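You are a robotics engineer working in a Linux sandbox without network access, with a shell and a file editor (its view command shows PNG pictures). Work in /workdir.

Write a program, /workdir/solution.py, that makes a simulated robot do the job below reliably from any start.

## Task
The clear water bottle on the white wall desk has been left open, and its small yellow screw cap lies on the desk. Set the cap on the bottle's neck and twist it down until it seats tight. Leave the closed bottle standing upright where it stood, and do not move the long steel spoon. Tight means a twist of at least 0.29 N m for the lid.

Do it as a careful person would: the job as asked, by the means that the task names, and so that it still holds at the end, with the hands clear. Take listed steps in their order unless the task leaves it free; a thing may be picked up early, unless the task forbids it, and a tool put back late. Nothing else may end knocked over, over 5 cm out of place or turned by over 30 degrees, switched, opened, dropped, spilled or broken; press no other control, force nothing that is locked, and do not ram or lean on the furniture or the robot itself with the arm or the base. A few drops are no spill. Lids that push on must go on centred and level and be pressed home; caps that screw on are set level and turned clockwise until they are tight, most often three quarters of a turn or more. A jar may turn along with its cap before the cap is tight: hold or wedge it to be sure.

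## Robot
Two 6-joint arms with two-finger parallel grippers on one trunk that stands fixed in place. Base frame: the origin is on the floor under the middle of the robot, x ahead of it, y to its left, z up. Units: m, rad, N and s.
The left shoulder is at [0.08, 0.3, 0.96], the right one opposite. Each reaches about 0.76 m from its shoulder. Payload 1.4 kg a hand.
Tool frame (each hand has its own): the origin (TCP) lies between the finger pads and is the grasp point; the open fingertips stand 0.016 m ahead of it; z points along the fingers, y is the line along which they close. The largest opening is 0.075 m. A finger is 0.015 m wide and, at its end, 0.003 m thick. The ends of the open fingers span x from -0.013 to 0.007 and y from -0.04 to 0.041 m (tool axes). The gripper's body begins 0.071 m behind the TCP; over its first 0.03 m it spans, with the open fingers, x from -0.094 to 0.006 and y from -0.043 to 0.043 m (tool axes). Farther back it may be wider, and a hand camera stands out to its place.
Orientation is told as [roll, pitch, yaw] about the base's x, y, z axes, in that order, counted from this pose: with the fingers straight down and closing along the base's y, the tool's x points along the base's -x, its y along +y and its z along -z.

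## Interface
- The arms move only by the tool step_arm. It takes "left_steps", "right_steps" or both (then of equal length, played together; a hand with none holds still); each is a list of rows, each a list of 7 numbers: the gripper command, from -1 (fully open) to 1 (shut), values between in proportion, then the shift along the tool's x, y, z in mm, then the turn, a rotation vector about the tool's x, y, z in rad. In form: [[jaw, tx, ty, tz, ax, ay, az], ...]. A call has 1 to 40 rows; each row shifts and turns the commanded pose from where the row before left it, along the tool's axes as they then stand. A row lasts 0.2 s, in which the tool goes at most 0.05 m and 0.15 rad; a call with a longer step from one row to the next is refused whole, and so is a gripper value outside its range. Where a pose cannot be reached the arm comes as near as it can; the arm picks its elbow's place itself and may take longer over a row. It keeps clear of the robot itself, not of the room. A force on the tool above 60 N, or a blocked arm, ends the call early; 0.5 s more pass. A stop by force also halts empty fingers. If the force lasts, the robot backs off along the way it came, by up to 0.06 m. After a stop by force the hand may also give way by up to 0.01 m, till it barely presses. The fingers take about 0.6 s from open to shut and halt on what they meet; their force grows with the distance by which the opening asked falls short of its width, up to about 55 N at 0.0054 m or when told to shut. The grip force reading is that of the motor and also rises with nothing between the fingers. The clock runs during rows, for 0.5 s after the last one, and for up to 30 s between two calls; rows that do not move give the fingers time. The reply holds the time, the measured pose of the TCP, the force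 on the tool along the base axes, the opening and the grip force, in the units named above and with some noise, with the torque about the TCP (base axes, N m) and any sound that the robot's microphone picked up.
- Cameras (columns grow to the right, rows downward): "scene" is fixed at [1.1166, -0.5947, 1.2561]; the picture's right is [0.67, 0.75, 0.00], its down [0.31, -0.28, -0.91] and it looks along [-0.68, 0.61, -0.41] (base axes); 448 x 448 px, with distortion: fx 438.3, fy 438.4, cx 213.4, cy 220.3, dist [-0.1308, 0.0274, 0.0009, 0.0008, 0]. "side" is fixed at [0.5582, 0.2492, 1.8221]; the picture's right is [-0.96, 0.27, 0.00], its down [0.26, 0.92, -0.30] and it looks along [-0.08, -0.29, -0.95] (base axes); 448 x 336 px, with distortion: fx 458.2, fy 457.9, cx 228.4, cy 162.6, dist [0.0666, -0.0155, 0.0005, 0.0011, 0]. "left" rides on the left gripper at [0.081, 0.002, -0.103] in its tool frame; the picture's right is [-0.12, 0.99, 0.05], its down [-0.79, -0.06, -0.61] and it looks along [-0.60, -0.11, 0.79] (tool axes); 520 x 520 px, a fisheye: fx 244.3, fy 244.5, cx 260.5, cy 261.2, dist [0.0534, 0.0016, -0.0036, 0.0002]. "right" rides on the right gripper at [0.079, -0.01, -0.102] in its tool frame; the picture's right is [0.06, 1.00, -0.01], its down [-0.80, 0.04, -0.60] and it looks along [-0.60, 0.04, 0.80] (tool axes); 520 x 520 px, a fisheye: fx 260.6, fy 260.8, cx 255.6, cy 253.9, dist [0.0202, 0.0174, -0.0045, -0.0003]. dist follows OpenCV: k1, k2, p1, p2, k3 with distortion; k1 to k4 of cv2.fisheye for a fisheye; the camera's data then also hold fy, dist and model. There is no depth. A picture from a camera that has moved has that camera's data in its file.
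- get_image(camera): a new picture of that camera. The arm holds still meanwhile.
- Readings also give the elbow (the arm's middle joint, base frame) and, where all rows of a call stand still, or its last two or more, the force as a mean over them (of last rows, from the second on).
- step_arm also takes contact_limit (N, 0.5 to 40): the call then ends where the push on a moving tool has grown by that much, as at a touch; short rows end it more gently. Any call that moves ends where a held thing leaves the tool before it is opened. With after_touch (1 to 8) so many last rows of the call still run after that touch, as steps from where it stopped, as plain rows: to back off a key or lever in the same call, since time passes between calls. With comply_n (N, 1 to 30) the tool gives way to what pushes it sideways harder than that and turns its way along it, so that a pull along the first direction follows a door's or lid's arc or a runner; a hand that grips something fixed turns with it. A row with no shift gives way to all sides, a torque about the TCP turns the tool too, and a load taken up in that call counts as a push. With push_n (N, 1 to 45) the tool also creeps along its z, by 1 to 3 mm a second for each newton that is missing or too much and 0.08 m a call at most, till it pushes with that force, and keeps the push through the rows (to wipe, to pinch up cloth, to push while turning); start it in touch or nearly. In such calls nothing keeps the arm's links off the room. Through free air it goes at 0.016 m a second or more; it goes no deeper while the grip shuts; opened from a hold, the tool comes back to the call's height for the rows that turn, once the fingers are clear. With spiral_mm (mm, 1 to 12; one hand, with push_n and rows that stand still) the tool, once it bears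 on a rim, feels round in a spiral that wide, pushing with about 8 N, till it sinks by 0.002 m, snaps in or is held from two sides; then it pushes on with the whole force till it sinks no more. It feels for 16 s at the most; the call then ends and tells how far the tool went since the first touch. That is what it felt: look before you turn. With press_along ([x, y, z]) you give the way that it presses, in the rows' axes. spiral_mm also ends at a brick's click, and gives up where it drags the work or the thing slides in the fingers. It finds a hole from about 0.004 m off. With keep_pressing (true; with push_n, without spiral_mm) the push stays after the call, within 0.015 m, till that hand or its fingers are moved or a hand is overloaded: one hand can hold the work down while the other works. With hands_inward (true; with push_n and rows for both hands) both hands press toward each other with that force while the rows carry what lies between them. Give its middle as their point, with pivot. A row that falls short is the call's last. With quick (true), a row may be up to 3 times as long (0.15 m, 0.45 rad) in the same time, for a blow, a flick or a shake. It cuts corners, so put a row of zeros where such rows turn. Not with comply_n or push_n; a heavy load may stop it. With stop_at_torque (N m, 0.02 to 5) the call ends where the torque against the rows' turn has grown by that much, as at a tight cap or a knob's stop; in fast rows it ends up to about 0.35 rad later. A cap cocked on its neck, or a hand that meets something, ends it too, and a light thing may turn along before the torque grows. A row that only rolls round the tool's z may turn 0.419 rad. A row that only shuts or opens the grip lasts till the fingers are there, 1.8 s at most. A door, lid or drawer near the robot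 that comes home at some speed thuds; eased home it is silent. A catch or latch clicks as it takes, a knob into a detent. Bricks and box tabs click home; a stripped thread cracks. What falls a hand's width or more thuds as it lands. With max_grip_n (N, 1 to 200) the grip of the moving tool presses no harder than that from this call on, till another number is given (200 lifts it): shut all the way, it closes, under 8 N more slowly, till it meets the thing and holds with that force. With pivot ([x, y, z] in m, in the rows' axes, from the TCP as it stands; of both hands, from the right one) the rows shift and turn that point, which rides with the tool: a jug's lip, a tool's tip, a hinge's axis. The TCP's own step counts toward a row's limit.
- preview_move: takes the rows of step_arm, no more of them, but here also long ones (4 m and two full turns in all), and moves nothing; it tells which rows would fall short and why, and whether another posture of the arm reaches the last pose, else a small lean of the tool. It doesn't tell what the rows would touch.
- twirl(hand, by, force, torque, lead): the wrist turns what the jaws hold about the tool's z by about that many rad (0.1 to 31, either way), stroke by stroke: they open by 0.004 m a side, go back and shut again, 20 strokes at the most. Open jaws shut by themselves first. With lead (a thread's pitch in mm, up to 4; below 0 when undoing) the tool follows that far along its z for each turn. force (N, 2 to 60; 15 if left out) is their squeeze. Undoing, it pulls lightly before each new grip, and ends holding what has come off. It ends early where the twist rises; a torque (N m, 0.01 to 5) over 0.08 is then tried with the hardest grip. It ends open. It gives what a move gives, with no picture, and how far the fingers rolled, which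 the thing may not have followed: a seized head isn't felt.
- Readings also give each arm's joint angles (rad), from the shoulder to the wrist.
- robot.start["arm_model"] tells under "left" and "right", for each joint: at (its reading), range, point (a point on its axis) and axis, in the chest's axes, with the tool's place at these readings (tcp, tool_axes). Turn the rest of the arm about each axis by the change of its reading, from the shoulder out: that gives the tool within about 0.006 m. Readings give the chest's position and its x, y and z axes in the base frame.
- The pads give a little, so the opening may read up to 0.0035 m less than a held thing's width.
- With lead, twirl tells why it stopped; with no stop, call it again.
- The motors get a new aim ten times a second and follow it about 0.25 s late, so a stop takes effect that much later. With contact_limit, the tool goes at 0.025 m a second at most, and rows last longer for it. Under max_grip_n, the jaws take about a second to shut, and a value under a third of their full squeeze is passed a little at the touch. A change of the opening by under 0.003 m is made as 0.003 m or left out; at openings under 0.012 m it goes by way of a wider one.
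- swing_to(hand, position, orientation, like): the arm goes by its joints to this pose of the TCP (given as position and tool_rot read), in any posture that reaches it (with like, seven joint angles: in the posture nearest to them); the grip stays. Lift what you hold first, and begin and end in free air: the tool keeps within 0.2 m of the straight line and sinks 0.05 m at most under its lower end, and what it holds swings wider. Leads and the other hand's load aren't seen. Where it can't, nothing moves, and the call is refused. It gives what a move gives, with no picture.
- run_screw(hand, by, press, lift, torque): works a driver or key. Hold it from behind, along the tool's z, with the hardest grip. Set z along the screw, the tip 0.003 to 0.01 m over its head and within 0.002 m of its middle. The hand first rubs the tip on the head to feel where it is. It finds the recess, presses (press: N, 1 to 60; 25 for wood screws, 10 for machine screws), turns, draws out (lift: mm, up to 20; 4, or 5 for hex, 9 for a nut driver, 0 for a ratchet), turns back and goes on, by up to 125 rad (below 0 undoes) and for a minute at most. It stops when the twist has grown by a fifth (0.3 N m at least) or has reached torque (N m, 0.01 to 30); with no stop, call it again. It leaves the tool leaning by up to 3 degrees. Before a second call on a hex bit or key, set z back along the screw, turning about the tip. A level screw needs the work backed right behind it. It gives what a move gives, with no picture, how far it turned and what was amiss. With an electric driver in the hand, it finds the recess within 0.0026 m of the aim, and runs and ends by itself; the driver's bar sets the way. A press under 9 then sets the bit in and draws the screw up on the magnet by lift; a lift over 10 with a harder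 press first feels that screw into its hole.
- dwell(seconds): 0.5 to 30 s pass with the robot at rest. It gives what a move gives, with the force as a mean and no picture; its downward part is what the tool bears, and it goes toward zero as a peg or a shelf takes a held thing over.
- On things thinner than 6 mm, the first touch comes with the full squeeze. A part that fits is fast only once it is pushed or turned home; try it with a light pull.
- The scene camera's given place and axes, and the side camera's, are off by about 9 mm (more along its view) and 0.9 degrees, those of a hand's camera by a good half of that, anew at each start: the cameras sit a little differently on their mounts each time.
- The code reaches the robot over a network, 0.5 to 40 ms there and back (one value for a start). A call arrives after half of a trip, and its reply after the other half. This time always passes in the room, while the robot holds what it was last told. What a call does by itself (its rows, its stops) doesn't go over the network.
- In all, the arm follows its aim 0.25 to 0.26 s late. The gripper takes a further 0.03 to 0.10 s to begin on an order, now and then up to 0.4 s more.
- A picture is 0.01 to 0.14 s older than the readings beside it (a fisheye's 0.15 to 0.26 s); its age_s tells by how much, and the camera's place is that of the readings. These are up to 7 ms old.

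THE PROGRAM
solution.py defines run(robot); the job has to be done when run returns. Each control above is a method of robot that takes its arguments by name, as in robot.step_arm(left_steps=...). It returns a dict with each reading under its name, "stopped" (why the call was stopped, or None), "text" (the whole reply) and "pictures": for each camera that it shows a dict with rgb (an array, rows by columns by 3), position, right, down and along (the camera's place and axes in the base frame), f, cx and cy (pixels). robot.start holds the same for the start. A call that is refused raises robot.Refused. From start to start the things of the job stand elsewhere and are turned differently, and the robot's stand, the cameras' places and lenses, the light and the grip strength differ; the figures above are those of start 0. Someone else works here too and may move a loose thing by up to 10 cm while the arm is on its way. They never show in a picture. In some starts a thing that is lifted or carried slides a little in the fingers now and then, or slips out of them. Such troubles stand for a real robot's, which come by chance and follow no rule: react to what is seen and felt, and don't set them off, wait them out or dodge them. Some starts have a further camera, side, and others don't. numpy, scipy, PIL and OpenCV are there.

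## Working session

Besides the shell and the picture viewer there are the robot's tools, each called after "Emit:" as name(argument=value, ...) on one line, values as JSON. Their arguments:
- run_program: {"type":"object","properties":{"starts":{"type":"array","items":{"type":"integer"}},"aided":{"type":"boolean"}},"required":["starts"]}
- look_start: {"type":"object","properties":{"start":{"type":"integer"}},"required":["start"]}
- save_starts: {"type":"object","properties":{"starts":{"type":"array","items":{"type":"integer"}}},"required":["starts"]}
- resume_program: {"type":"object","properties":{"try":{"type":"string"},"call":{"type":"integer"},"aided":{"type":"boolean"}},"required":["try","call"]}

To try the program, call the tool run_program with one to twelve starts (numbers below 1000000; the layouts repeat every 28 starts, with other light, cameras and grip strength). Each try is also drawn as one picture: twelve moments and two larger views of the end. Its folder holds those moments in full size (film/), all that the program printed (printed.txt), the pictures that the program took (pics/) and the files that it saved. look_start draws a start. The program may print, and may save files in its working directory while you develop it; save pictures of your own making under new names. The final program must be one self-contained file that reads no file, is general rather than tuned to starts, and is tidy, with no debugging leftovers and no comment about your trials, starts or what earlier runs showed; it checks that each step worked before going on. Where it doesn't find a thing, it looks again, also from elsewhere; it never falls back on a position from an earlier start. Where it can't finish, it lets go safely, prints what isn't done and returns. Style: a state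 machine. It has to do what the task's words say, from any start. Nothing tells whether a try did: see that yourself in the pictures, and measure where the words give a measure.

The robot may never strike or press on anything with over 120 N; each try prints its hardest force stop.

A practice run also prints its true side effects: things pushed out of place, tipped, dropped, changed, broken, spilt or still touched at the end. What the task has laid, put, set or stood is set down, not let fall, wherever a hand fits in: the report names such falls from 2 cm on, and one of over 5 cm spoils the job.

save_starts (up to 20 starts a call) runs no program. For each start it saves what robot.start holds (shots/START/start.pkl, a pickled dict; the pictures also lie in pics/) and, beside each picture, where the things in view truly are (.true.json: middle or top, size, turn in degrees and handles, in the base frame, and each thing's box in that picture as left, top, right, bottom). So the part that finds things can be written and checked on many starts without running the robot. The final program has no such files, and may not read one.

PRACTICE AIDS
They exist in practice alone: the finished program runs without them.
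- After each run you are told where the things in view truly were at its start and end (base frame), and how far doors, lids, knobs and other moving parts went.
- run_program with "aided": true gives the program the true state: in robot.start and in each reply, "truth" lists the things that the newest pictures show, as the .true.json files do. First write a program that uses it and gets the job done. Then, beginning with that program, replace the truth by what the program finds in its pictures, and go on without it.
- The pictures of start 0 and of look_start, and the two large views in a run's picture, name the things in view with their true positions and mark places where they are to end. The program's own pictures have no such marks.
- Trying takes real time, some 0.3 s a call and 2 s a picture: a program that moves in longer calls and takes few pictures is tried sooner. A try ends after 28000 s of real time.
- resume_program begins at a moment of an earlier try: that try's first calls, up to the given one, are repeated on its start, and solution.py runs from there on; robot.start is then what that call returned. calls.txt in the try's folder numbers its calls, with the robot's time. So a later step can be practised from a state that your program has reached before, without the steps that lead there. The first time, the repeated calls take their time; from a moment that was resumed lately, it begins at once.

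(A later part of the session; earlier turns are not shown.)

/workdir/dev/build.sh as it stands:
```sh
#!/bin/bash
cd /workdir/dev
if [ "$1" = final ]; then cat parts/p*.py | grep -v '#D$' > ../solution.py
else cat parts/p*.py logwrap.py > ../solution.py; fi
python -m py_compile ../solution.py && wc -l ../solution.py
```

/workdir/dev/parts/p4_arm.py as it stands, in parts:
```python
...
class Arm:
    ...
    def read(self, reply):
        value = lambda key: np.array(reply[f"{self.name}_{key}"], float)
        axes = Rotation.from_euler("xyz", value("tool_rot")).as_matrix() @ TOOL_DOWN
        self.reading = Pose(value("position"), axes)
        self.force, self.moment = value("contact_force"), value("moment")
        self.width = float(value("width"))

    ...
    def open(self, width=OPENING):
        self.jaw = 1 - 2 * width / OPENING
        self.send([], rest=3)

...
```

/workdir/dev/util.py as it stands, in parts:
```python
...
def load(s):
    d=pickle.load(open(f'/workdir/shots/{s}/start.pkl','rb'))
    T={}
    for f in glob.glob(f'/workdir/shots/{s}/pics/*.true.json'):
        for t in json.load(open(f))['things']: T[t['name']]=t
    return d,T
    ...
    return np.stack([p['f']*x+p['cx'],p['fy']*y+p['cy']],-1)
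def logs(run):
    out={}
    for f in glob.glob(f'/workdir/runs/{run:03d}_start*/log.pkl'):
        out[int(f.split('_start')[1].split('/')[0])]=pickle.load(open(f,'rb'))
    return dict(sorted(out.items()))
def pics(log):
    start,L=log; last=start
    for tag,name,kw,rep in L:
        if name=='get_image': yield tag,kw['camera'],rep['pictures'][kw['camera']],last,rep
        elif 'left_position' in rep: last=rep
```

```bash
cd /workdir; head -c 29000 dev/parts/p8_job.py
```

```text
# ------------------------------------------------------------------ the job

# where the left hand looks over the desk from (the right one: mirrored): position, heading and lean
LOOKOUTS = [([0.37, 0.27, 1.08], rad(-20), rad(38)), ([0.36, 0.11, 1.08], rad(0), rad(28)),
            ([0.38, 0.38, 1.08], rad(-38), rad(28))]
NARROW = 0.048              # the opening round the cap
FIRM, TIGHT = 0.35, 0.55    # N m over the twist that the running thread and the joints' friction show
PATIENCE = 6                # troubles after which it only clears up


def along_view(picture, seen, guess, trust):
    """A better guess: a picture tells the direction well, and the distance only so far as it is trusted."""
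    eye = picture.position
    return eye + unit(seen - eye) * (trust * norm(seen - eye) + (1 - trust) * norm(guess - eye))


def heading_of(pose):
    return np.arctan2(pose.axes[1, 2], pose.axes[0, 2])


class Job:
    """The state machine: each state does a step, checks it and gives the next state.

    The near hand handles the cap. The far one watches it being set on and holds the bottle.
    """

    def __init__(self, robot):
        self.near, self.far = Arm(robot, "left"), Arm(robot, "right")
        self.ring = self.cap = None             # as the near hand sees them
        self.far_ring = None                    # as the far hand sees it
        self.surveyed = self.aside = self.bare = None       # the ring, the cap from it and the desk round it
        self.place = self.heading = self.lean = None        # the plan
        self.stood = None                       # where the ring was before the bottle was shifted
        self.load, self.held = None, None       # what the near hand has off its support, and where in the hand
        self.capped = self.tight = self.checked = False
        self.turned, self.twists, self.troubles = 0.0, [], 0

    # -- helpers

    @property
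    def shifted(self):
        return self.stood is not None and norm((self.ring - self.stood)[:2]) > 0.02

    def room(self, arm):
        other = self.far if arm is self.near else self.near
        balls = other.balls(other.posture)
        if self.ring is None:
            return Room(balls, BALL_RADII, 0.0)
        bottle = room_round(self.ring)
        return Room(np.vstack([balls, bottle.middles]), np.hstack([BALL_RADII, bottle.radii]), bottle.floor + 0.02)

    def swing(self, arm, pose):
        arm.swing(pose, self.room(arm))

    def go_to_lookout(self, arm, number=0):
        position, heading, lean = LOOKOUTS[number]
        self.swing(arm, Pose(np.array(position) * [1, arm.side, 1], attitude(heading * arm.side, lean)))

    def close_in(self, arm, locate, point, local, axes, gaps, tolerance):
        """Brings the hand's point `local` to a thing, along the fingers and looking again at each gap."""
        for gap in gaps:
            arm.move(pose_holding(point, local + gap * Z, axes), step=0.012 if gap else 0.006, free=gap > 0)
            point = locate(arm.look(), point)
        for _ in range(5):
            miss = point - arm.pose.place(local)
            D('  miss', mm(miss @ axes))  #D
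            if np.all(np.abs(miss @ axes) < tolerance):
                arm.relax()
                return point
            arm.nudge(local, miss, [HEADING, SHOULDER, PITCH], weights=(0.6, 0.6, 0.6), tries=6)
            point = locate(arm.look(), point)
        raise Trouble(f"the {arm.name} hand does not get to its grip")

    def see_cap(self, picture, guess, reach=0.012):
        cap = fit_cap(picture, guess, radius=reach * picture.scale(guess))
        D('  cap', mm(cap.point - guess), round(cap.share, 2), dg(cap.axis[:2]))  #D
        if cap.share < 0.5 or norm(cap.point - guess) > 2 * reach:
            raise Trouble("the cap is not where it was")
        return cap.point

    def see_held(self, picture):
        """Checks that the cap is in the fingers, and follows it where it slides."""
        guess = self.near.pose.place(self.held)
        cap = max((fit_cap(picture, guess, radius=radius) for radius in (6, 16)), key=lambda fit: fit.share)
        D('    in hand', mm(self.near.pose.local(cap.point) - cap_grip(self.lean)), round(cap.share, 2), dg(cap.axis[:2]), self.near.width)  #D
        if cap.share < 0.5 or not self.near.holds(2 * CAP.radius):
            raise Trouble("the cap is not in the fingers as it was")
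        self.held = self.near.pose.local(along_view(picture, cap.point, guess, 0.2))
        return cap

    def see_ring(self, picture, guess, reach=0.012):
        ring = fit_top(picture, guess, self.capped, reach)
        D('  ring', mm(ring.point - guess), round(ring.share, 2))  #D
        if ring.share < 0.5:
            raise Trouble("the bottle is not where it was")
        return along_view(picture, ring.point, guess, 0.5)

    def see_bottle(self, picture):
        bottle = fit_bottle(picture, self.ring, 0.04)
        D('  bottle', mm(bottle.ring - self.ring), round(bottle.match, 2), dg(bottle.axis[:2]), bottle.capped, self.tr())  #D
        if bottle.match < 0.4:
            raise Trouble("the bottle is not where it was")
        return bottle

    def carry_bottle(self, goal):
        """Takes the bottle by its top, carries it low over the desk without turning it and stands it down."""
        arm, heading = self.near, self.near.link.bearing((self.ring + goal) / 2)
        height, radius = (SCREWED_ON, CAP.radius) if self.capped else (NECK_HEIGHT, NECK_RADIUS)
        at = lambda ring, lean, gap: pose_holding(ring + height * UP, NECK_GRIP + gap * Z, attitude(heading, lean))
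        lean = least_lean(arm, lambda lean: [at(ring + [0.008, 0, 2 * LIFT], lean, gap)
                                             for ring in (self.ring, goal) for gap in (0, STANDOFF)], rad(32))
        axes = attitude(heading, lean)
        D('carry', mm(goal - self.ring), dg(lean))  #D
        self.swing(arm, at(self.ring, lean, STANDOFF))
        self.ring = self.close_in(arm, self.see_ring, self.see_ring(arm.look(), self.ring, 0.025),
                                  NECK_GRIP - height * axes[2], axes, (0.04, 0.015, 0), 0.003)
        if self.stood is None:
            self.stood = self.ring
        arm.shut(40)
        D('  width', arm.width)  #D
        if not arm.holds(2 * radius):
            raise Trouble("the fingers missed the bottle's neck")
        self.load, self.held = "bottle", arm.pose.local(self.see_ring(arm.look(), self.ring))
        goal = np.array([*goal[:2], self.ring[2]])
        arm.bear(3.4)
        for place in (self.ring, goal):
            target = pose_holding(place + LIFT * UP, self.held, axes)
            arm.move(target, step=0.008, free=False)
            for _ in range(3):
                short = target.position[2] - arm.pose.position[2]
                D('  short', mm(short), round(arm.load, 1), mm(arm.pose.place(self.held) - place), dg(turn_of(arm.pose.axes @ axes.T)), self.tr())  #D
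                if abs(short) < 0.005:
                    break
                arm.bear(arm.load + 0.7 * short / (arm.sag(arm.posture) ** 2 @ STIFFNESS))
            self.held = arm.pose.local(self.see_ring(arm.look(), arm.pose.place(self.held)))
            D('  lifted', self.tr())  #D
        self.stand_bottle(goal)

    def stand_bottle(self, goal):
        arm = self.near
        arm.move(arm.pose.shifted(goal - arm.pose.place(self.held)), step=0.004, free=False)
        arm.bear(-1.0)
        self.ring = arm.pose.place(self.held)
        D('  down', mm(self.ring - goal), arm.force, self.tr())  #D
        arm.relax()
        arm.open()
        self.load = None
        arm.back_off(STANDOFF)

    def gauge(self):
        """Where the held cap is from the ring, and its axis. The far hand's view tells the depth of the near one's."""
        first = self.near.look()
        cap = self.see_held(first)
        ring = fit_ring(first, self.ring, cap, 12)
        if ring.share < 0.4:
            raise Trouble("the bottle is not where it was")
        self.ring = along_view(first, ring.point, self.ring, 0.5)
        offset, axis = self.near.pose.place(self.held) - self.ring, cap.axis
        second = self.far.look()
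        far_cap = max((fit_cap(second, self.far_ring + offset, axis, radius) for radius in (1, 4, 8, 16)),
                      key=lambda fit: fit.share)
        far_ring = fit_ring(second, self.far_ring, far_cap, 5)
        D('    shares', *np.round([cap.share, ring.share, far_cap.share, far_ring.share], 2), dg(cap.axis[:2]), dg(far_cap.axis[:2]), mm(offset))  #D
        if min(far_cap.share, far_ring.share) > 0.6:
            self.far_ring = along_view(second, far_ring.point, self.far_ring, 0.0)
            seen = crossing([first.position - self.ring, second.position - self.far_ring],
                            [cap.point - first.position, far_cap.point - second.position])
            self.ring = self.ring - 0.7 * (seen - offset)
            self.held = self.near.pose.local(self.ring + seen)
            offset, axis = seen, unit(axis + far_cap.axis)
        D('  gauge', mm(offset), self.tr())  #D
        return offset, axis

    def post_watch(self):
        """Puts the far hand's camera before the neck."""
        arm = self.far
        axes = attitude(arm.link.bearing(self.ring), WATCH_LEAN)
        self.swing(arm, pose_holding(self.ring + 0.01 * UP, WATCH_GAP * Z, axes))
        bottle = self.see_bottle(arm.look())
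        self.far_ring = arm.level_by(bottle.axis)(bottle.ring)

    def grip_cap(self, cap, heading, gaps):
        """Grips the cap where it sits on the neck."""
        arm = self.near
        locate = lambda picture, guess: along_view(picture, self.see_cap(picture, guess, 0.008), guess, 0.5)
        cap = self.close_in(arm, locate, locate(arm.look(), cap), cap_grip(self.lean), attitude(heading, self.lean),
                            gaps, 0.0025)
        arm.shut(45)
        if not arm.holds(2 * CAP.radius):
            raise Trouble("the fingers missed the cap")
        self.held, self.ring = arm.pose.local(cap), cap - SCREWED_ON * UP

    # -- states

    def rise(self):
        for arm in (self.near, self.far):
            position = arm.pose.position
            arm.move(Pose(position + 0.13 * UP, attitude(arm.link.bearing(position), rad(10))), step=0.025)
        return self.survey

    def survey(self):
        """Finds bottle, cap and bare desk from several lookouts."""
        bottles, distances, asides, bare = [], [], [], []

        def look_from(arm, number):
            self.go_to_lookout(arm, number)
            picture = arm.look()
            bottle = find_bottle(picture)
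            if bottle is not None:
                cap = None if self.load else find_cap(picture, bottle)
                bottles.append(bottle)
                distances.append(norm(bottle.ring - picture.position))
                asides.extend([] if cap is None else [(cap - bottle.ring) @ tipping(bottle.axis)])
                bare.append(bare_desk(picture, bottle, cap))
                D(' sight', arm.name, number, mm(bottle.ring), round(bottle.match, 2), bottle.capped, None if cap is None else mm(asides[-1]))  #D

        for arm in (self.near, self.far):
            look_from(arm, 0)
        if bottles and self.ring is None:
            self.near, self.far = sorted((self.near, self.far), key=lambda arm: arm.link.distance(bottles[0].ring))
        for arm in (self.near, self.far):
            for number in range(1, len(LOOKOUTS)):
                look_from(arm, number)
            if asides or bottles and (self.load or bottles[np.argmin(distances)].capped):
                break
            self.go_to_lookout(arm)
        if not bottles:
            raise Trouble("the bottle is not to be seen")
        self.ring, self.surveyed, self.bare = bottles[np.argmin(distances)].ring, None, np.any(bare, axis=0)
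        if not self.load:
            self.cap, self.aside = None, np.median(asides, axis=0) if asides else None
        return self.study

    def study(self):
        """Looks at the bottle from close by, which also tells the upright and whether the cap is on."""
        arm, heading = self.near, self.near.link.bearing(self.ring)
        view = lambda lean: [pose_holding(self.ring, 0.135 * Z, attitude(heading, lean))]
        self.swing(arm, view(least_lean(arm, view, rad(32)))[0])
        picture = arm.look()
        bottle = self.see_bottle(picture)
        cap = None if bottle.capped or self.load else find_cap(picture, bottle)
        levelled = arm.level_by(bottle.axis)
        self.ring, self.capped = levelled(bottle.ring), bottle.capped
        self.tight &= self.capped
        if self.surveyed is None:
            self.surveyed = self.ring
        if cap is not None:
            self.cap = levelled(cap)
        elif self.cap is None and self.aside is not None:
            self.cap = self.ring + self.aside
        return self.plan

    def plan(self):
        bare = ndimage.shift(self.bare, (self.surveyed - self.ring)[:2] / CELL, order=0)
        quitting = self.troubles > PATIENCE
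        if self.load:
            if workable(self.near, self.far, self.ring, self.lean) and not quitting:
                return self.bring_cap
            self.cap, self.heading = plan_rest(self.near, self.ring, self.cap, bare, self.lean)
            return self.lay_cap
        if self.tight or quitting:
            self.checked = True
            return self.put_back if self.shifted else self.leave
        if self.cap is None and not self.capped:
            raise Trouble("the cap is not to be seen")
        cap = None if self.capped else self.cap
        self.place, self.heading, self.lean = plan_work(self.near, self.far, self.ring, cap, bare)
        D(' plan', mm(self.ring), None if cap is None else (mm(cap), dg(self.heading - self.near.link.bearing(self.cap))), mm(self.place - self.ring), dg(self.lean))  #D
        if norm(self.place - self.ring) > 0:
            return self.shift_bottle
        return self.resume if self.capped else self.pick_cap

    def shift_bottle(self):
        self.carry_bottle(self.place)
        return self.study

    def pick_cap(self):
        arm, axes, grip = self.near, attitude(self.heading, self.lean), cap_grip(self.lean)
        self.swing(arm, pose_holding(self.cap, grip + STANDOFF * Z, axes))
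        self.cap = self.see_cap(arm.look(), self.cap, 0.025)
        arm.open(NARROW)
        self.cap = self.close_in(arm, self.see_cap, self.cap, grip, axes, (0.035, 0.012, 0), 0.002)
        arm.shut(40)
        D('  width', arm.width)  #D
        if not arm.holds(2 * CAP.radius):
            raise Trouble("the fingers missed the cap")
        self.load, self.held = "cap", arm.pose.local(self.cap)
        arm.back_off(STANDOFF)
        self.see_held(arm.look())
        D('  held', mm(self.held - grip), self.tr())  #D
        return self.bring_cap

    def lay_cap(self):
        arm = self.near
        target = pose_holding(self.cap, self.held, attitude(self.heading, self.lean))
        self.swing(arm, target.shifted(-STANDOFF * target.axes[:, 2]))
        arm.move(target.shifted(0.012 * UP))
        arm.nudge(self.held, -0.035 * UP, [SHOULDER], tries=1)
        self.cap = arm.pose.place(self.held)
        arm.relax()
        arm.open(NARROW)
        self.load = None
        arm.back_off(STANDOFF)
        arm.open()
        return self.study

    def bring_cap(self):
        """Holds the cap level over the neck, in view of both hands."""
        arm, heading = self.near, headings(self.near, self.far, self.ring)[1]
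        over = lambda lean, height: pose_holding(self.ring + height * UP, self.held, attitude(heading, lean))
        self.swing(arm, over(self.lean, 0.04).shifted(-0.05 * attitude(heading, self.lean)[:, 2]))
        picture = arm.look()
        ring = fit_ring(picture, self.ring, self.see_held(picture), 30)
        D('  ring', mm(ring.point - self.ring), round(ring.share, 2))  #D
        if ring.share < 0.5:
            raise Trouble("the bottle is not where it was")
        self.ring = along_view(picture, ring.point, self.ring, 0.5)
        self.post_watch()
        arm.move(over(self.lean, ON_RIM + 0.018))
        tilt = self.gauge()[1] @ level(heading)
        if abs(tilt) > rad(2.5):
            lean = least_lean(arm, lambda lean: [over(lean, ON_RIM + 0.01)], self.lean + tilt)
            D('  level', dg(tilt), dg(lean - self.lean))  #D
            arm.move(over(lean, ON_RIM + 0.016))
        return self.seat_cap

    def seat_cap(self):
        """Lines the cap up just over the rim and lowers it, until it goes on."""
        arm, hover = self.near, (ON_RIM + 0.005) * UP
        offset = self.gauge()[0]
        if self.stood is None:
            self.stood = self.ring
        for _ in range(24):
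            if norm(offset[:2]) < 0.0009 and offset[2] < hover[2] + 0.004 or offset[2] < ON_RIM - 0.002:
                arm.nudge(self.held, (SET_ON - 0.009 - offset[2]) * UP, [SHOULDER], (0, 0, 1), tries=1)
            elif offset[2] < ON_RIM + 0.002:
                arm.nudge(self.held, hover - offset, [SHOULDER], (0, 0, 0.3))
            else:
                arm.nudge(self.held, hover - offset, [HEADING, SHOULDER, PITCH], (1, 1, 0.3))
            offset = self.gauge()[0]
            if offset[2] < (SET_ON + ON_RIM) / 2 and norm(offset[:2]) < 0.005:
                self.load, self.capped, self.turned = None, True, 0.0
                return self.hold_bottle
        raise Trouble("the cap does not go onto the neck")

    def resume(self):
        """Takes the work up again where the cap is on the neck already."""
        self.go_to_lookout(self.near)
        self.post_watch()
        return self.hold_bottle

    def hold_bottle(self):
        arm = self.far
        axes = attitude(arm.link.bearing(self.far_ring), HOLD_LEAN)

        def see_body(picture, guess):
            """From close by, where the hand shades the label, only its sides count."""
            bottle = fit_body(picture, Bottle(guess - HOLD_HEIGHT * UP, UP))
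            change = bottle.at(HOLD_HEIGHT) - guess
            D('  body', mm(change @ axes), round(bottle.match, 2), dg(bottle.axis[:2]))  #D
            if bottle.match < 0.3:
                raise Trouble("the bottle is not where it was")
            if norm(guess - arm.pose.position) > 0.045:
                return guess + change
            return guess + 0.6 * axes[:, 1] * (change @ axes[:, 1])

        self.close_in(arm, see_body, self.far_ring + HOLD_HEIGHT * UP, np.zeros(3), axes, (0.11, 0.06, 0.025, 0),
                      [0.008, 0.003, 0.012])
        arm.shut(35)
        D('  width', arm.width, self.tr())  #D
        if not arm.holds(2 * BODY_RADIUS):
            raise Trouble("the fingers missed the bottle")
        return self.twist if self.near.holds(2 * CAP.radius) else self.reach_cap

    def reach_cap(self):
        arm, cap = self.near, self.ring + SCREWED_ON * UP
        heading = headings(arm, self.far, self.ring)[1]
        self.swing(arm, pose_holding(cap, cap_grip(self.lean) + 0.05 * Z, attitude(heading, self.lean)))
        cap = self.see_ring(arm.look(), self.ring, 0.025) + SCREWED_ON * UP
        arm.open(NARROW)
        self.grip_cap(cap, heading, (0.025, 0))
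        return self.twist

    def twist(self):
        """One clockwise stroke about the neck, bit by bit and pressing lightly, until the twist rises."""
        arm = self.near
        start, middle = arm.pose, arm.pose.place(self.held)
        stroke = heading_of(start) - headings(arm, self.far, self.ring)[2]
        out = []  #D
        angle, rise = 0.0, [0.0]
        while angle < stroke and not self.tight:
            angle += rad(2.5 if rise[-1] < 0.25 else 1.25)
            arm.follow([start.turned(-angle * UP, middle).shifted(-0.004 * UP)], rest=0, free=False)
            self.twists.append((arm.moment + np.cross(arm.pose.position - middle, arm.force))[2])
            out.append('%d' % round(100 * self.twists[-1]))  #D
            rise = np.array(self.twists[-10:]) - np.percentile(self.twists, 30)
            self.tight = rise[-1] > TIGHT or rise.min() > FIRM
        self.turned += heading_of(start) - heading_of(arm.pose)
        D('  twist', *out, '|', dg(self.turned), mm(arm.pose.place(self.held) - middle), arm.width, self.tr())  #D
        arm.relax()
        arm.open(NARROW)
        if self.tight:
            return self.let_go
        if self.turned > rad(720):
            self.turned = 0.0
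            raise Trouble("the cap does not get tight")
        return self.regrip

    def regrip(self):
        arm = self.near
        cap = self.see_cap(arm.look(), arm.pose.place(self.held), 0.008)
        last, first = heading_of(arm.pose), headings(arm, self.far, self.ring)[0]
        arm.follow([pose_holding(cap, cap_grip(self.lean), attitude(last + (first - last) * share, self.lean))
                    for share in eased(10)])
        self.grip_cap(cap, first, ())
        return self.twist

    def let_go(self):
        self.near.open()
        self.near.back_off(0.07, rise=0.02)
        self.far.relax()
        self.far.open()
        self.far.back_off(0.11)
        self.go_to_lookout(self.far)
        return self.study

    def put_back(self):
        self.checked = False
        self.carry_bottle(self.stood)
        return self.study

    def leave(self):
        for arm in (self.near, self.far):
            self.go_to_lookout(arm)
        self.near.look(), self.far.look()  #D
        return None

    def recover(self):
        """Gets both hands clear without dropping anything; a loose cap stays in the fingers."""
        arm = self.near
        arm.send([], rest=3)
        if self.load == "bottle" and arm.width > NECK_RADIUS:
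            self.stand_bottle(arm.pose.place(self.held) * [1, 1, 0] + self.ring * UP)
        if not (self.load == "cap" and arm.holds(2 * CAP.radius)):
            self.load = None
        for arm in (self.near, self.far):
            arm.relax()
            if arm is self.near and self.load:
                arm.back_off(0.0, rise=0.025)
            else:
                arm.open()
            if self.room(arm).clearance(arm.balls(arm.posture)) < 0.04:
                arm.back_off(0.1)
        return self.survey

    def after(self, trouble):
        """The state that follows a trouble."""
        print("Trouble:", trouble)
        D('TROUBLE', trouble, self.tr())  #D
        self.troubles += 1
        self.checked = False
        return self.recover if self.troubles <= PATIENCE + 3 else None

    def report(self):
        undone = [text for wrong, text in (
            (not self.capped, "the cap is not on the bottle"),
            (not self.tight, "the cap is not tight"),
            (self.shifted, "the bottle is not back where it stood"),
            (not self.checked, "the bottle was not seen standing at the end")) if wrong]
        print("Not done: " + "; ".join(undone) if undone else "Done: the bottle is closed tight where it stood.")


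def run(robot):
    robot = Spy(robot)  #D
    job = Job(robot)
    Job.tr = lambda self: truth_line(robot)  #D
    state = job.rise
    while state:
        robot.tag = state.__name__; D(state.__name__)  #D
        try:
            state = state()
        except Trouble as trouble:
            state = job.after(trouble)
            if job.troubles > 4: state = None  #D
        except Exception:  #D
            robot.save(); raise  #D
    job.report()
    robot.save()  #D
```

```bash
cd /workdir; tail -c +29001 dev/parts/p8_job.py
```

```text
(no output)
```

```bash
cd /workdir; python - <<'E'
import re
s=open('dev/util.py').read()
a=s.index('def logs(run):'); b=s.index('def pics(log)')
s=s[:a]+'''def logs(run,only=None):
    out={}
    for d in glob.glob(f'/workdir/runs/{run:03d}_start*'):
        s=int(d.split('_start')[1].split('_')[0])
        if only is not None and s not in np.atleast_1d(only): continue
        if os.path.exists(d+'/log.pkl'): out[s]=pickle.load(open(d+'/log.pkl','rb'))
        elif os.path.exists(d+'/part0000.pkl'):
            parts=[pickle.load(open(f,'rb')) for f in sorted(glob.glob(d+'/part*.pkl'))]
            out[s]=(parts[0][0],[x for p in parts for x in p[1]])
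    return dict(sorted(out.items()))
'''+s[b:]
open('dev/util.py','w').write(s)
E
cat dev/tr.sh dev/v4.py dev/v5.py dev/lib.py; dev/build.sh; df -h /workdir; du -sh runs; nproc
```

```text
#!/bin/bash
# tr.sh run start [grep -v pattern]
sed 's/, / /g; s/\.0\([] ]\)/\1/g' /workdir/runs/$(printf %03d $1)_start$2/trace.txt | grep -Ev "${3:-^ZZZ}"
from lib import *
import sys
# v4.py run start tag cam idxlist zoom
run=int(sys.argv[1]); ims=[];lab=[]
k=float(sys.argv[2])
for spec in sys.argv[3:]:
    s,tagw,cam,idx=spec.split(':'); L=[x for x in calibrated(logs(run)[int(s)]) if x[0]==tagw and x[1]==cam]
    for i in (range(len(L)) if idx=='all' else map(int,idx.split(','))):
        tag,c,P,T,rep=L[i]
        if T is None or k==1: im=big(P,1); im=im if T is None else np.ascontiguousarray(im[::-1,::-1])
        else:
            far=tagw=='seat_cap' and abs(T.axes[2,2])<0.5
            im=crop(big(P,k*(1.5 if far else 1)),P.project(T.place([0.0,0,0.125 if far else 0.016]))*k*(1.5 if far else 1),380,380)
        ims.append(im); lab.append(f'{s} {tag} {c[0]}{i}')
mont(ims,min(4,len(ims)),'/workdir/m1.png',labels=lab)
from lib import *
import sys
run=int(sys.argv[1]); s=int(sys.argv[2]); h=sys.argv[3]; tags=sys.argv[4].split(',')
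start,L=logs(run)[s]; k=Linkage(start['arm_model'][h],np.array(start['chest position'])); cmd=toolpose(start,h); prev=k.solve(cmd)[0]
for tag,name,kw,rep in L:
    if name=='step_arm' and h+'_steps' in kw:
        for r in kw[h+'_steps']: cmd=Pose(cmd.place(np.array(r[1:4])/1000),cmd.axes@turn(r[4:]))
        T=toolpose(rep,h); what='step%2d'%len(kw[h+'_steps'])
    elif name=='get_image' and kw['camera']==h:
        P0=Picture(start['pictures'][h]);T0=toolpose(start,h);P=Picture(rep['pictures'][h]); T=pose_holding(P.position,T0.local(P0.position),P.axes@P0.axes.T@T0.axes); what='look  '
    else: continue
    q=k.solve(T)[0]
    if tag in tags: print(tag[:6],what,'%.1f'%rep.get('time_s',0),'moved',np.round(np.degrees(q-prev),2),'lead',np.round(np.degrees(k.solve(cmd)[0]-q),2),mm(T.position))
    prev=q
from util import *
import glob
for _f in sorted(glob.glob('/workdir/dev/parts/p*.py')): exec(compile(open(_f).read(),_f,'exec'))
def draw(P,pts,im,k,col=(0,0,255)):
    for u in P.project(pts).reshape(-1,3-1): cv2.circle(im,tuple(np.round((u+.5)*k-.5).astype(int)),1,col,-1)
def big(P,k): return cv2.resize(P.rgb[...,::-1].astype(np.uint8),None,fx=k,fy=k,interpolation=cv2.INTER_CUBIC)
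def crop(im,c,w,h,flip=True):
    im=cv2.copyMakeBorder(im,h,h,w,w,0); x,y=np.clip(np.round(c).astype(int),0,[im.shape[1]-2*w,im.shape[0]-2*h])
    o=im[y+h-h//2:y+h+h//2,x+w-w//2:x+w+w//2]
    return np.ascontiguousarray(o[::-1,::-1] if flip else o)
def toolpose(rep,h): return Pose(np.array(rep[h+'_position']),Rotation.from_euler('xyz',rep[h+'_tool_rot']).as_matrix()@TOOL_DOWN)
def calibrated(log):
    """yields tag,cam,Picture(calibrated),tool pose,reply"""
    start=log[0]; cal={}
    for tag,c,p,last,rep in pics(log):
        if c not in('left','right'): yield tag,c,Picture(p),None,rep; continue
        if c not in cal:
            P0=Picture(start['pictures'][c]); T0=toolpose(start,c); cal[c]=(P0,T0,mount_error(P0,T0))
        P0,T0,m=cal[c]
        P=Picture(p); T=pose_holding(P.position,T0.local(P0.position),P.axes@P0.axes.T@T0.axes); P.position+=T.axes@m
        yield tag,c,P,T,rep
def true0(log,name):
    for x in log[0].get('truth',[]):
        if x['name']==name: return np.array(x['centre'])
np.set_printoptions(suppress=True,linewidth=200)
def mm(v): return np.round(np.asarray(v)*1000,1).tolist()
def dg(v): return np.round(np.degrees(v),1).tolist()
def truth0(log,name):
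    for rep in [log[0]]+[x[3] for x in log[1]]:
        for x in rep.get('truth',[]):
            if x['name']==name: return np.array(x['centre'])
def bottle_pts(b):
    a=np.linspace(0,2*np.pi,24)[:,None]; e=tipping(b.axis).T
    c=np.cos(a)*e[0]+np.sin(a)*e[1]
    return np.concatenate([b.at(h)+r*c for h,r in ((0,0.016),(WATER,0.031),(LABEL_TOP,0.032),(LABEL_FOOT,0.032),(FOOT,0.032))])
1414 ../solution.py
Filesystem      Size  Used Avail Use% Mounted on
/dev/vda        252G  2.3G   79G   3% /
643M	runs
2
```

Emit:
run_program(starts=[61,65,67,66,60,68], aided=true)

```text
start 61: the program ran to its end; ended at 334 s after 272 calls; force stops 0; side effects: none; picture: runs/016_start61/film.png
truly, at the start (base frame, m): water bottle middle [0.505, 0.233, 0.851], turned 64.0 degrees; long spoon middle [0.733, 0.01, 0.747], turned 40.0 degrees; lid middle [0.581, 0.14, 0.751], turned -40.0 degrees
truly, at the end (base frame, m): water bottle middle [0.501, 0.237, 0.851], turned 65.0 degrees; long spoon middle [0.733, 0.01, 0.747], turned 40.0 degrees; lid middle [0.501, 0.237, 0.955], turned 33.0 degrees
truly, parts that move: cardboard box left flap turns from -90 (shut) to 60 (open) degrees: 25.3 at the start, 25.3 to 25.3 on the way, 25.3 at the end; hamper lid turns from 0 (shut) to 60 (open) degrees: -0 at the start, -0 to -0 on the way, -0 at the end
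Done: the bottle is closed tight where it stood.

start 65: the program ran to its end; ended at 500 s after 350 calls; force stops 0; side effects: none; picture: runs/016_start65/film.png
truly, at the start (base frame, m): water bottle middle [0.65, 0.102, 0.842], turned 87.0 degrees; long spoon middle [0.699, -0.117, 0.737], turned 30.0 degrees; lid middle [0.572, 0.037, 0.742], turned -50.0 degrees
truly, at the end (base frame, m): water bottle middle [0.657, 0.103, 0.842], turned 85.0 degrees; long spoon middle [0.699, -0.117, 0.737], turned 30.0 degrees; lid middle [0.657, 0.103, 0.945], turned -15.0 degrees
truly, parts that move: cardboard box left flap turns from -90 (shut) to 60 (open) degrees: 50.8 at the start, 50.8 to 50.8 on the way, 50.8 at the end; hamper lid turns from 0 (shut) to 60 (open) degrees: -0 at the start, -0 to -0 on the way, -0 at the end
Trouble: the cap is not where it was
Done: the bottle is closed tight where it stood.

start 67: the program ran to its end; ended at 302 s after 250 calls; force stops 0; side effects: none; picture: runs/016_start67/film.png
truly, at the start (base frame, m): water bottle middle [0.462, 0.267, 0.838], turned 13.0 degrees; long spoon middle [0.763, -0.031, 0.734], turned 35.0 degrees; lid middle [0.622, 0.111, 0.738], turned -45.0 degrees
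truly, at the end (base frame, m): water bottle middle [0.46, 0.265, 0.838], turned 13.0 degrees; long spoon middle [0.763, -0.031, 0.734], turned 35.0 degrees; lid middle [0.46, 0.265, 0.942], turned 30.0 degrees
truly, parts that move: cardboard box left flap turns from -90 (shut) to 60 (open) degrees: 13.1 at the start, 13.1 to 13.1 on the way, 13.1 at the end; hamper lid turns from 0 (shut) to 60 (open) degrees: -0 at the start, -0 to -0 on the way, -0 at the end
Done: the bottle is closed tight where it stood.

start 66: the program ran to its end; ended at 418 s after 300 calls; force stops 0; side effects: none; picture: runs/016_start66/film.png
truly, at the start (base frame, m): water bottle middle [0.643, 0.192, 0.843], turned 120.0 degrees; long spoon middle [0.791, -0.087, 0.739], turned 32.0 degrees; lid middle [0.659, 0.063, 0.743], turned -48.0 degrees
truly, at the end (base frame, m): water bottle middle [0.648, 0.194, 0.843], turned 120.0 degrees; long spoon middle [0.791, -0.087, 0.739], turned 32.0 degrees; lid middle [0.648, 0.194, 0.947], turned 23.0 degrees
truly, parts that move: cardboard box left flap turns from -90 (shut) to 60 (open) degrees: 42.1 at the start, 42.1 to 42.1 on the way, 42.1 at the end; hamper lid turns from 0 (shut) to 60 (open) degrees: -0 at the start, -0 to -0 on the way, -0 at the end
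Trouble: the bottle is not where it was
Done: the bottle is closed tight where it stood.

start 60: the program ran to its end; ended at 333 s after 268 calls; force stops 0; side effects: none; picture: runs/016_start60/film.png
truly, at the start (base frame, m): water bottle middle [0.478, 0.316, 0.841], turned -68.0 degrees; long spoon middle [0.792, 0.018, 0.737], turned 39.0 degrees
truly, at the end (base frame, m): water bottle middle [0.479, 0.314, 0.841], turned -74.0 degrees; long spoon middle [0.792, 0.018, 0.737], turned 39.0 degrees; lid middle [0.479, 0.314, 0.945], turned 29.0 degrees
truly, parts that move: cardboard box left flap turns from -90 (shut) to 60 (open) degrees: 50.7 at the start, 50.7 to 50.7 on the way, 50.7 at the end; hamper lid turns from 0 (shut) to 60 (open) degrees: -0 at the start, -0 to -0 on the way, -0 at the end
Done: the bottle is closed tight where it stood.

start 68: the program ran to its end; ended at 395 s after 310 calls; force stops 0; side effects: none; picture: runs/016_start68/film.png
truly, at the start (base frame, m): water bottle middle [0.49, 0.156, 0.839], turned 65.0 degrees; long spoon middle [0.783, -0.051, 0.735], turned 35.0 degrees; lid middle [0.643, 0.091, 0.739], turned -45.0 degrees
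truly, at the end (base frame, m): water bottle middle [0.494, 0.155, 0.839], turned 62.0 degrees; long spoon middle [0.783, -0.051, 0.735], turned 35.0 degrees; lid middle [0.494, 0.155, 0.943], turned -24.0 degrees
truly, parts that move: cardboard box left flap turns from -90 (shut) to 60 (open) degrees: 39.9 at the start, 39.9 to 39.9 on the way, 39.9 at the end; hamper lid turns from 0 (shut) to 60 (open) degrees: -0 at the start, -0 to -0 on the way, -0 at the end
Done: the bottle is closed tight where it stood.
```

```bash
cd /workdir; dev/tr.sh 16 65 'nudge|in hand|shares' | cut -c1-220
```

```text
rise
survey
 sight left 0 [651.1 104 924.9] 0.55 False [-76.4 -68.4 -193.2]
 sight left 1 [654.7 113.2 928.1] 0.55 False [-75.8 -68.4 -193.1]
study
  bottle [-3.8 -12.4 3.8] 0.74 [1.7 1] False T: b[650 102 842] t0 y87 | lid[-78 -65 -192.5] t0 y-50.0
plan
 plan [653.9 102.6 933.6] ([577.2 34.4 741.1] 48.0) [-80 70 0] 45.0
shift_bottle
carry [-80 70 0] 48.0
  ring [0.4 -1.5 0.2] 0.99
  ring [1.6 0.9 -1] 0.95
  ring [1.5 -0.6 0.4] 0.92
  ring [2.3 -1.1 -0.3] 0.84
  miss [0.1 -0.2 1.5]
  width 0.0258
  ring [7.3 -4.3 -0.3] 0.82
  short 13.1 3.4 [-3.2 -0.1 2.5] [0.5 1.8 -0.1] T: b[640 104 843] t2 y86 | lid[-68 -67 -193.5] t0 y-50.0
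  short 7.4 4.5 [-2.2 -0.2 8.4] [0.2 1 -0.1] T: b[642 103 848] t1 y86 | lid[-70 -66 -198.5] t0 y-50.0
  short -0.7 5.1 [1.1 -1.2 16.8] [-0.3 -0.3 -0.3] T: b[647 101 857] t0 y86 | lid[-75 -64 -207.5] t0 y-50.0
  ring [1.8 -0.7 -0.1] 0.78
  lifted T: b[647 101 857] t0 y86 | lid[-75 -64 -207.5] t0 y-50.0
  short -2.5 5.1 [2.3 -1.9 18.7] [-0.2 -0.5 -0] T: b[565 173 854] t0 y87 | lid[7 -136 -204.5] t0 y-50.0
  ring [-3.1 0.9 -6.2] 0.74
  lifted T: b[565 173 854] t0 y87 | lid[7 -136 -204.5] t0 y-50.0
  down [-1 0.4 -2] [-0.6 -0.3  3.3] T: b[564 175 842] t0 y87 | lid[8 -138 -192.5] t0 y-50.0
study
  bottle [-6.1 3.1 1.7] 0.68 [0.3 -0.2] False T: b[564 175 842] t0 y87 | lid[8 -138 -192.5] t0 y-50.0
plan
 plan [567.3 175.8 933.6] ([581.2 37.7 741.1] 36.0) [0 0 0] 38.0
pick_cap
  cap [-6.7 -1.1 3.3] 1 [-2.5 0.7]
  cap [-0.2 1.4 -0.4] 1 [-1.5 0.3]
  cap [-0.5 -0.9 -0.4] 0.95 [-1.7 0.8]
  cap [-0.4 -0.2 -0.1] 0.93 [-1.2 0.7]
  miss [0.5 0.1 0.3]
  width 0.0306
  held [-1 -0.5 0.1] T: b[564 175 842] t0 y87 | lid[-47 -144 -125.5] t1 y-50.0
bring_cap
  ring [-1.8 0.2 -0.1] 1.0
  bottle [0.8 -7.7 -4.9] 0.49 [-1 -2.3] False T: b[564 175 842] t0 y87 | lid[-20 23 76.5] t2 y-104.0
  gauge [4.7 2.6 37.7] T: b[564 175 842] t0 y87 | lid[4 3 38.5] t2 y-103.0
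seat_cap
  gauge [4.7 2.6 37.7] T: b[564 175 842] t0 y87 | lid[4 3 38.5] t2 y-103.0
  gauge [0.5 -0.5 25.8] T: b[564 175 842] t0 y87 | lid[0 0 26.5] t1 y-104.0
  gauge [0.9 -0.8 12.1] T: b[563 174 842] t1 y87 | lid[2 1 14.5] t1 y-103.0
hold_bottle
  body [-3.7 0 17.5] 0.76 [2.6 1.1]
  body [-10.5 5.6 0.4] 0.69 [0.3 -0.3]
  body [-3.9 6.4 -1.9] 0.51 [-0.5 0.5]
  body [-2.9 1.4 -9] 0.5 [0.1 -0.1]
  miss [0.3 1.8 0.5]
  width 0.0582 T: b[564 173 842] t1 y87 | lid[1 2 14.5] t1 y-103.0
twist
  twist 14 19 12 15 10 12 14 3 15 | 22 [-1 1.6 0.3] 0.0306 T: b[564 173 842] t1 y87 | lid[1 1 13.5] t1 y-125.0
regrip
  cap [-0.7 2.2 0.9] 0.89 [1.6 1.2]
  cap [0.3 -3.4 -0.2] 0.95 [-0.2 1.5]
  miss [-2.1 -2.6 -0.7]
  cap [0 -0.3 -0.2] 1 [-0.3 1.1]
  miss [0.8 -0.3 0.6]
twist
  twist 9 13 19 18 14 16 14 7 14 16 13 14 6 19 21 10 26 24 12 14 19 17 | 76 [-1.7 2.9 -1.1] 0.0306 T: b[564 172 842] t1 y87 | lid[-1 2 13.5] t1 y-179.0
regrip
  cap [-0 0.2 -0.1] 0.93 [0.5 -0.1]
  cap [0.8 -3.2 0.1] 1 [-1.5 0.8]
  miss [-3.4 -2.9 -0.8]
  cap [0.6 -0.5 -0.3] 1 [-1.3 0.8]
  miss [-0.2 -0.2 0.7]
twist
  twist 13 4 7 23 17 11 13 13 19 21 25 16 13 19 25 13 24 19 14 16 19 23 | 129.5 [-1 3.4 -1.4] 0.0306 T: b[564 172 842] t1 y87 | lid[-1 1 12.5] t1 y127.0
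regrip
  cap [6.7 -25.4 -7.3] 0.71 [4.5 -1.7]
TROUBLE the cap is not where it was T: b[564 172 842] t1 y87 | lid[-1 1 12.5] t1 y127.0
recover
survey
 sight left 0 [567.2 177.4 935.3] 0.69 True None
 sight left 1 [564.8 181.9 941.7] 0.67 True None
 sight left 2 [568.9 180.1 935.1] 0.57 True None
study
  bottle [3.1 -8.4 -5.9] 0.69 [-0.3 -0.1] True T: b[565 171 842] t0 y87 | lid[0 0 12.5] t0 y127.0
plan
 plan [567.3 173.4 935.5] None [0 0 0] 38.0
resume
  bottle [1.9 -9.4 -12.2] 0.58 [1.9 0.9] True T: b[565 171 842] t0 y87 | lid[0 0 12.5] t0 y127.0
hold_bottle
  body [-5.4 1.3 14] 0.8 [0 0]
  body [-4.1 4.9 -1.1] 0.76 [0 0]
  body [-3 3.6 -1.2] 0.62 [0.8 -0.8]
  body [-5.3 4.2 -2.4] 0.57 [0.3 -0.3]
  miss [0.8 3.3 -1.2]
  body [-5.8 -0.5 -2.5] 0.58 [-0.3 0.3]
  miss [-1.1 0.3 -0.5]
  width 0.0582 T: b[564 172 842] t0 y87 | lid[0 0 12.5] t0 y127.0
reach_cap
  ring [-5.5 0.1 0.8] 0.99
  cap [0.4 -0.5 -0.4] 0.99 [-0 1.5]
  cap [-0.2 -0.1 0] 0.97 [0.4 0.4]
  cap [-0.4 -0.3 0.2] 0.84 [0.7 0.5]
  miss [0.7 -1.3 0]
twist
  twist 10 16 21 20 18 18 18 24 15 24 | 154.1 [-1 1.8 -0.4] 0.0304 T: b[564 172 842] t0 y87 | lid[0 0 12.5] t0 y102.0
regrip
  cap [0.5 2.7 -5.8] 0.79 [0.7 0.7]
  cap [1.2 -4.3 5.7] 0.99 [-0.6 0.6]
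  miss [-6.7 -3.8 -5.2]
  cap [0.2 -0.4 0.2] 0.99 [-0.8 0.7]
  miss [-0.4 -0.4 0.7]
twist
  twist 5 16 8 17 11 14 16 15 14 16 14 18 13 10 13 20 16 18 13 21 20 18 | 208.3 [-1 2.3 -1.3] 0.0306 T: b[564 171 842] t0 y87 | lid[0 0 11.5] t1 y49.0
regrip
  cap [-0.1 1.2 -3.6] 0.71 [-0.8 2.4]
  cap [0.7 -3.3 5.4] 0.95 [-1 0.6]
  miss [-6.9 -3.5 -3.6]
  cap [0.4 0.2 -0.4] 0.92 [-0.6 0.5]
  miss [0.4 1.3 1.5]
twist
  twist 12 12 10 18 14 12 9 21 13 20 14 17 17 14 15 29 25 29 34 50 37 50 40 | 261.7 [0.5 0.1 -0.7] 0.0304 T: b[565 170 842] t1 y87 | lid[0 0 11.5] t1 y-5.0
regrip
  cap [-1 -0.5 -6] 0.81 [0.8 -0.8]
  cap [1.1 -3.2 5.5] 1 [-1.1 0.1]
  miss [-5.1 -2.5 -5.6]
  cap [0.3 0.2 -0] 0.99 [-0.8 0.1]
  miss [-1 0 -0.2]
twist
  twist 27 41 40 36 43 40 48 60 74 | 274.2 [1.7 1.1 -0.7] 0.0306 T: b[567 169 842] t0 y85 | lid[0 0 10.5] t0 y-15.0
let_go
study
  bottle [6.3 1.2 -2.1] 0.67 [0.4 -0.1] True T: b[567 169 842] t0 y86 | lid[0 0 10.5] t0 y-14.0
plan
put_back
carry [85 -68.5 0.3] 50.0
  ring [-3.3 1.8 1.7] 1.0
  ring [-2.3 -2.7 -0.2] 1.0
  ring [-0.9 -0.4 -0] 1.0
  ring [0.1 -0.2 -0.6] 0.95
  miss [-0.2 -1.2 0]
  width 0.0306
  ring [0.6 0.8 0.1] 0.89
  short 9.4 3.4 [-3.9 1.8 6.4] [0.5 1.6 0.1] T: b[560 171 846] t2 y86 | lid[3 0 11.5] t2 y-14.0
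  short 3.8 4.3 [-2.1 1 12.1] [0.3 1 0.1] T: b[563 170 852] t1 y86 | lid[1 0 10.5] t1 y-14.0
  ring [-0 -0.5 0.2] 0.91
  lifted T: b[563 170 852] t1 y86 | lid[1 0 10.5] t1 y-14.0
  short -1 4.3 [-0.7 1.2 17] [-0.1 0.1 0] T: b[654 104 856] t0 y86 | lid[1 0 11.5] t0 y-14.0
  ring [-0.2 -0.1 0] 0.85
  lifted T: b[654 104 856] t0 y86 | lid[1 0 11.5] t0 y-14.0
  down [0.3 0.3 1.4] [ 6.9 -1.6  2.2] T: b[657 103 842] t0 y86 | lid[-1 0 11.5] t1 y-14.0
study
  bottle [5.7 3.3 -1] 0.74 [0 0.4] True T: b[657 103 842] t0 y85 | lid[0 0 10.5] t0 y-15.0
plan
leave
```

```bash
cd /workdir; dev/tr.sh 16 66 'nudge|in hand|shares' | cut -c1-220
```

```text
rise
survey
 sight left 0 [646.6 174.2 925.3] 0.73 False [8.4 -130.2 -192.3]
 sight left 1 [647.6 183.6 920.1] 0.68 False [8.2 -129.3 -192.5]
 sight left 2 [650.2 165.9 932.3] 0.67 False [16.6 -136.6 -192.2]
study
  bottle [1.6 16.3 4.7] 0.82 [1.6 -1] False T: b[643 192 843] t0 y120 | lid[16 -129 -192.5] t0 y-48.0
plan
 plan [651.2 188.6 932.2] ([660.7 58.1 739.8] 24.0) [-90 30 0] 45.0
shift_bottle
carry [-90 30 0] 44.0
  ring [-1.9 4.6 0.9] 0.99
  ring [1.3 1.4 -0.3] 0.99
  ring [0.6 0.8 -0.3] 0.93
  ring [0.5 0.8 0.3] 0.93
  miss [3 0.5 0]
  ring [0.5 -0.3 -0.6] 0.93
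  miss [-0.5 0.3 0.2]
  width 0.0259
  ring [2.5 -1.1 -0.2] 0.77
  short 7.2 3.4 [-2.3 0.8 8.6] [0.2 1 0] T: b[636 193 850] t2 y121 | lid[23 -130 -199.5] t0 y-48.0
  short 1.4 4.1 [-1 0.4 14.5] [0.1 0.5 0] T: b[638 193 856] t1 y121 | lid[21 -130 -205.5] t0 y-48.0
  ring [0.8 -0.2 0.3] 0.75
  lifted T: b[638 193 856] t1 y121 | lid[21 -130 -205.5] t0 y-48.0
  short 4.4 4.1 [-1.9 -0.1 11.4] [-0 0.9 0.1] T: b[546 216 854] t1 y121 | lid[113 -153 -203.5] t0 y-48.0
  ring [-0.1 -0.1 0.3] 0.75
  lifted T: b[546 216 854] t1 y121 | lid[113 -153 -203.5] t0 y-48.0
  down [0.3 0.6 -0.4] [ 2.1 -1.4  5. ] T: b[548 217 844] t2 y121 | lid[111 -154 -193.5] t0 y-48.0
study
  bottle [-11.9 -5.3 -0.2] 0.8 [0.2 0.1] False T: b[544 217 843] t0 y121 | lid[115 -154 -192.5] t0 y-48.0
plan
 plan [550.2 214.1 931.5] ([659 51 738.7] 0.0) [0 0 0] 42.0
pick_cap
  cap [7.3 13.2 3.2] 1 [-1.6 -0.1]
  cap [-0.7 2 -0.6] 1 [-1.5 -0.5]
  cap [-0.4 0.6 0] 0.97 [-1.4 -0.2]
  cap [-0 0.4 0.3] 1 [-0.3 -0.5]
  miss [-0.4 0.9 0.1]
  width 0.0304
  held [-1.9 0.3 0.3] T: b[544 217 843] t0 y121 | lid[58 -130 -129.5] t1 y-48.0
bring_cap
  ring [0.2 1.3 4.8] 0.99
  bottle [-9.3 -3.4 -2.4] 0.33 [-0.3 -4] False T: b[544 217 843] t0 y121 | lid[-24 19 73.5] t2 y-68.0
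TROUBLE the bottle is not where it was T: b[544 217 843] t0 y121 | lid[-24 19 73.5] t2 y-68.0
recover
survey
 sight left 0 [552.2 203.4 934] 0.84 False None
 sight left 1 [551.6 211.8 932] 0.74 False None
study
  bottle [-1.7 10.8 -1.4] 0.77 [-0.5 -0.1] False T: b[544 217 843] t0 y121 | lid[-57 -2 105.5] t9 y-37.0
plan
bring_cap
  ring [0.4 1.3 3.5] 0.97
  bottle [-1.7 4.1 -5.5] 0.43 [3.4 -0.5] False T: b[544 217 843] t0 y121 | lid[-24 19 71.5] t1 y-68.0
  gauge [0.6 -0.8 38] T: b[544 217 843] t0 y121 | lid[1 0 38.5] t1 y-67.0
seat_cap
  gauge [0.6 -0.8 37.9] T: b[544 217 843] t0 y121 | lid[1 0 38.5] t1 y-67.0
  gauge [0.4 0.4 24.9] T: b[544 217 843] t0 y121 | lid[1 1 25.5] t3 y-67.0
  gauge [0.5 -0.4 13.2] T: b[544 218 844] t2 y121 | lid[3 0 13.5] t2 y-66.0
hold_bottle
  body [-3.4 3.2 2.4] 0.77 [-0.6 -1.3]
  body [-0.3 3.5 -0.9] 0.71 [0.3 -0.3]
  body [-0.2 -0.7 -0.8] 0.51 [0.5 -0.5]
  body [-1.2 -0.4 -1.8] 0.51 [0.4 -0.3]
  miss [2.2 0.7 -0.2]
  width 0.0608 T: b[544 217 844] t2 y121 | lid[3 0 13.5] t2 y-66.0
twist
  twist 17 17 7 13 16 11 8 17 13 | 21.6 [0.3 -0.9 2.1] 0.0304 T: b[544 217 844] t2 y120 | lid[3 -1 13.5] t2 y-89.0
regrip
  cap [-1.8 1.9 0.5] 0.96 [-1 2]
  cap [-1.5 0.8 -3.8] 0.99 [0.9 -0.3]
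  miss [2.9 0 0.5]
  cap [-1.3 0.8 -0.1] 0.97 [1.2 -0.2]
  miss [0.3 0.7 -0.2]
twist
  twist 6 7 6 8 7 10 11 10 8 6 6 7 3 8 16 14 12 14 12 13 12 5 | 76.3 [1.3 -3.3 3.4] 0.0302 T: b[544 217 844] t2 y121 | lid[3 -2 13.5] t2 y-143.0
regrip
  cap [0 0.8 2.1] 1 [-0.9 1.7]
  cap [-2.2 1.3 -4.1] 0.97 [0.7 -1.3]
  miss [2.5 0.4 0.4]
  cap [-0.4 1.5 -0.1] 0.97 [0.6 -1.2]
  miss [1.1 0.9 -1.1]
twist
  twist 7 8 7 13 6 8 12 10 9 7 7 14 8 12 7 12 9 7 10 13 11 9 | 130.9 [1.3 -3.4 3] 0.0304 T: b[544 217 844] t2 y121 | lid[1 -3 12.5] t2 y163.0
regrip
  cap [-1.3 0.7 0.1] 0.97 [-1.8 0.6]
  cap [-1.5 0.9 -4.1] 1 [-0.1 -2.1]
  miss [5.2 1.1 0.3]
  cap [0.3 0.9 -0.5] 0.96 [-0.3 -1.4]
  miss [-0.6 0.4 0.2]
twist
  twist 10 8 14 10 11 9 8 16 8 7 14 9 11 9 8 11 4 8 10 17 13 9 | 185.4 [1.6 -2.7 3.4] 0.0308 T: b[544 217 844] t2 y121 | lid[1 -4 11.5] t2 y110.0
regrip
  cap [-0.6 0.8 0.2] 0.97 [-2.6 0.5]
  cap [-2.2 1.5 -4] 0.93 [-0.4 -1.7]
  miss [4.9 0.2 0]
  cap [-0.9 0 0.1] 0.95 [-0.3 -1.9]
  miss [0.2 0.4 -0.5]
twist
  twist 4 5 3 9 7 11 9 10 16 14 5 14 11 10 9 19 6 11 8 13 16 14 | 239.7 [1.7 -0.8 3.2] 0.0308 T: b[544 217 844] t2 y121 | lid[1 -4 11.5] t2 y55.0
regrip
  cap [0.1 0.5 -0.1] 0.95 [-2.2 0.9]
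  cap [-2.9 0.9 -4] 0.93 [-1 -2.5]
  miss [4.3 -0.8 0]
  cap [-0.5 -0.2 -0.1] 0.93 [-0.5 -2]
  miss [-0.2 -0.4 -0]
twist
  twist 12 5 8 13 17 8 9 15 14 16 17 15 18 56 71 | 274.6 [2.5 -0.9 1.3] 0.0308 T: b[546 216 844] t2 y120 | lid[1 -3 10.5] t2 y21.0
let_go
study
  bottle [4.1 -0.5 -3.4] 0.8 [0.8 0] True T: b[544 218 843] t0 y120 | lid[0 0 11.5] t0 y23.0
plan
put_back
carry [99.9 -18.3 0.9] 44.0
  ring [-5 4.7 3.3] 1.0
  ring [-3.4 2.2 0.6] 0.99
  ring [-1.3 0.8 0.3] 1.0
  ring [-1 0.6 -0.2] 1.0
  miss [-0.4 -0.3 -1.4]
  width 0.0306
  ring [-0.4 0.3 0] 0.85
  short 7.9 3.4 [-3.7 0 7.9] [0.1 1.4 -0.1] T: b[538 218 850] t1 y120 | lid[2 0 10.5] t1 y22.0
  short 3.5 4.3 [-1.9 -0.2 12.4] [0 0.9 0] T: b[540 218 854] t1 y120 | lid[2 0 11.5] t1 y22.0
  ring [0.6 0.1 0.2] 0.88
  lifted T: b[540 218 854] t1 y120 | lid[2 0 11.5] t1 y22.0
  short -1.5 4.3 [1 1.4 17.5] [-0.1 0.1 0] T: b[648 195 858] t0 y120 | lid[0 1 11.5] t0 y23.0
  ring [-0.7 0.3 0.4] 0.88
  lifted T: b[648 195 858] t0 y120 | lid[0 1 11.5] t0 y23.0
  down [0 1.5 0.9] [-0.5  0.8 -1. ] T: b[648 195 843] t0 y120 | lid[0 0 11.5] t0 y23.0
study
  bottle [4.5 -3.7 -0.2] 0.81 [-0.3 -0.1] True T: b[648 194 843] t0 y120 | lid[0 0 11.5] t0 y23.0
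plan
leave
```

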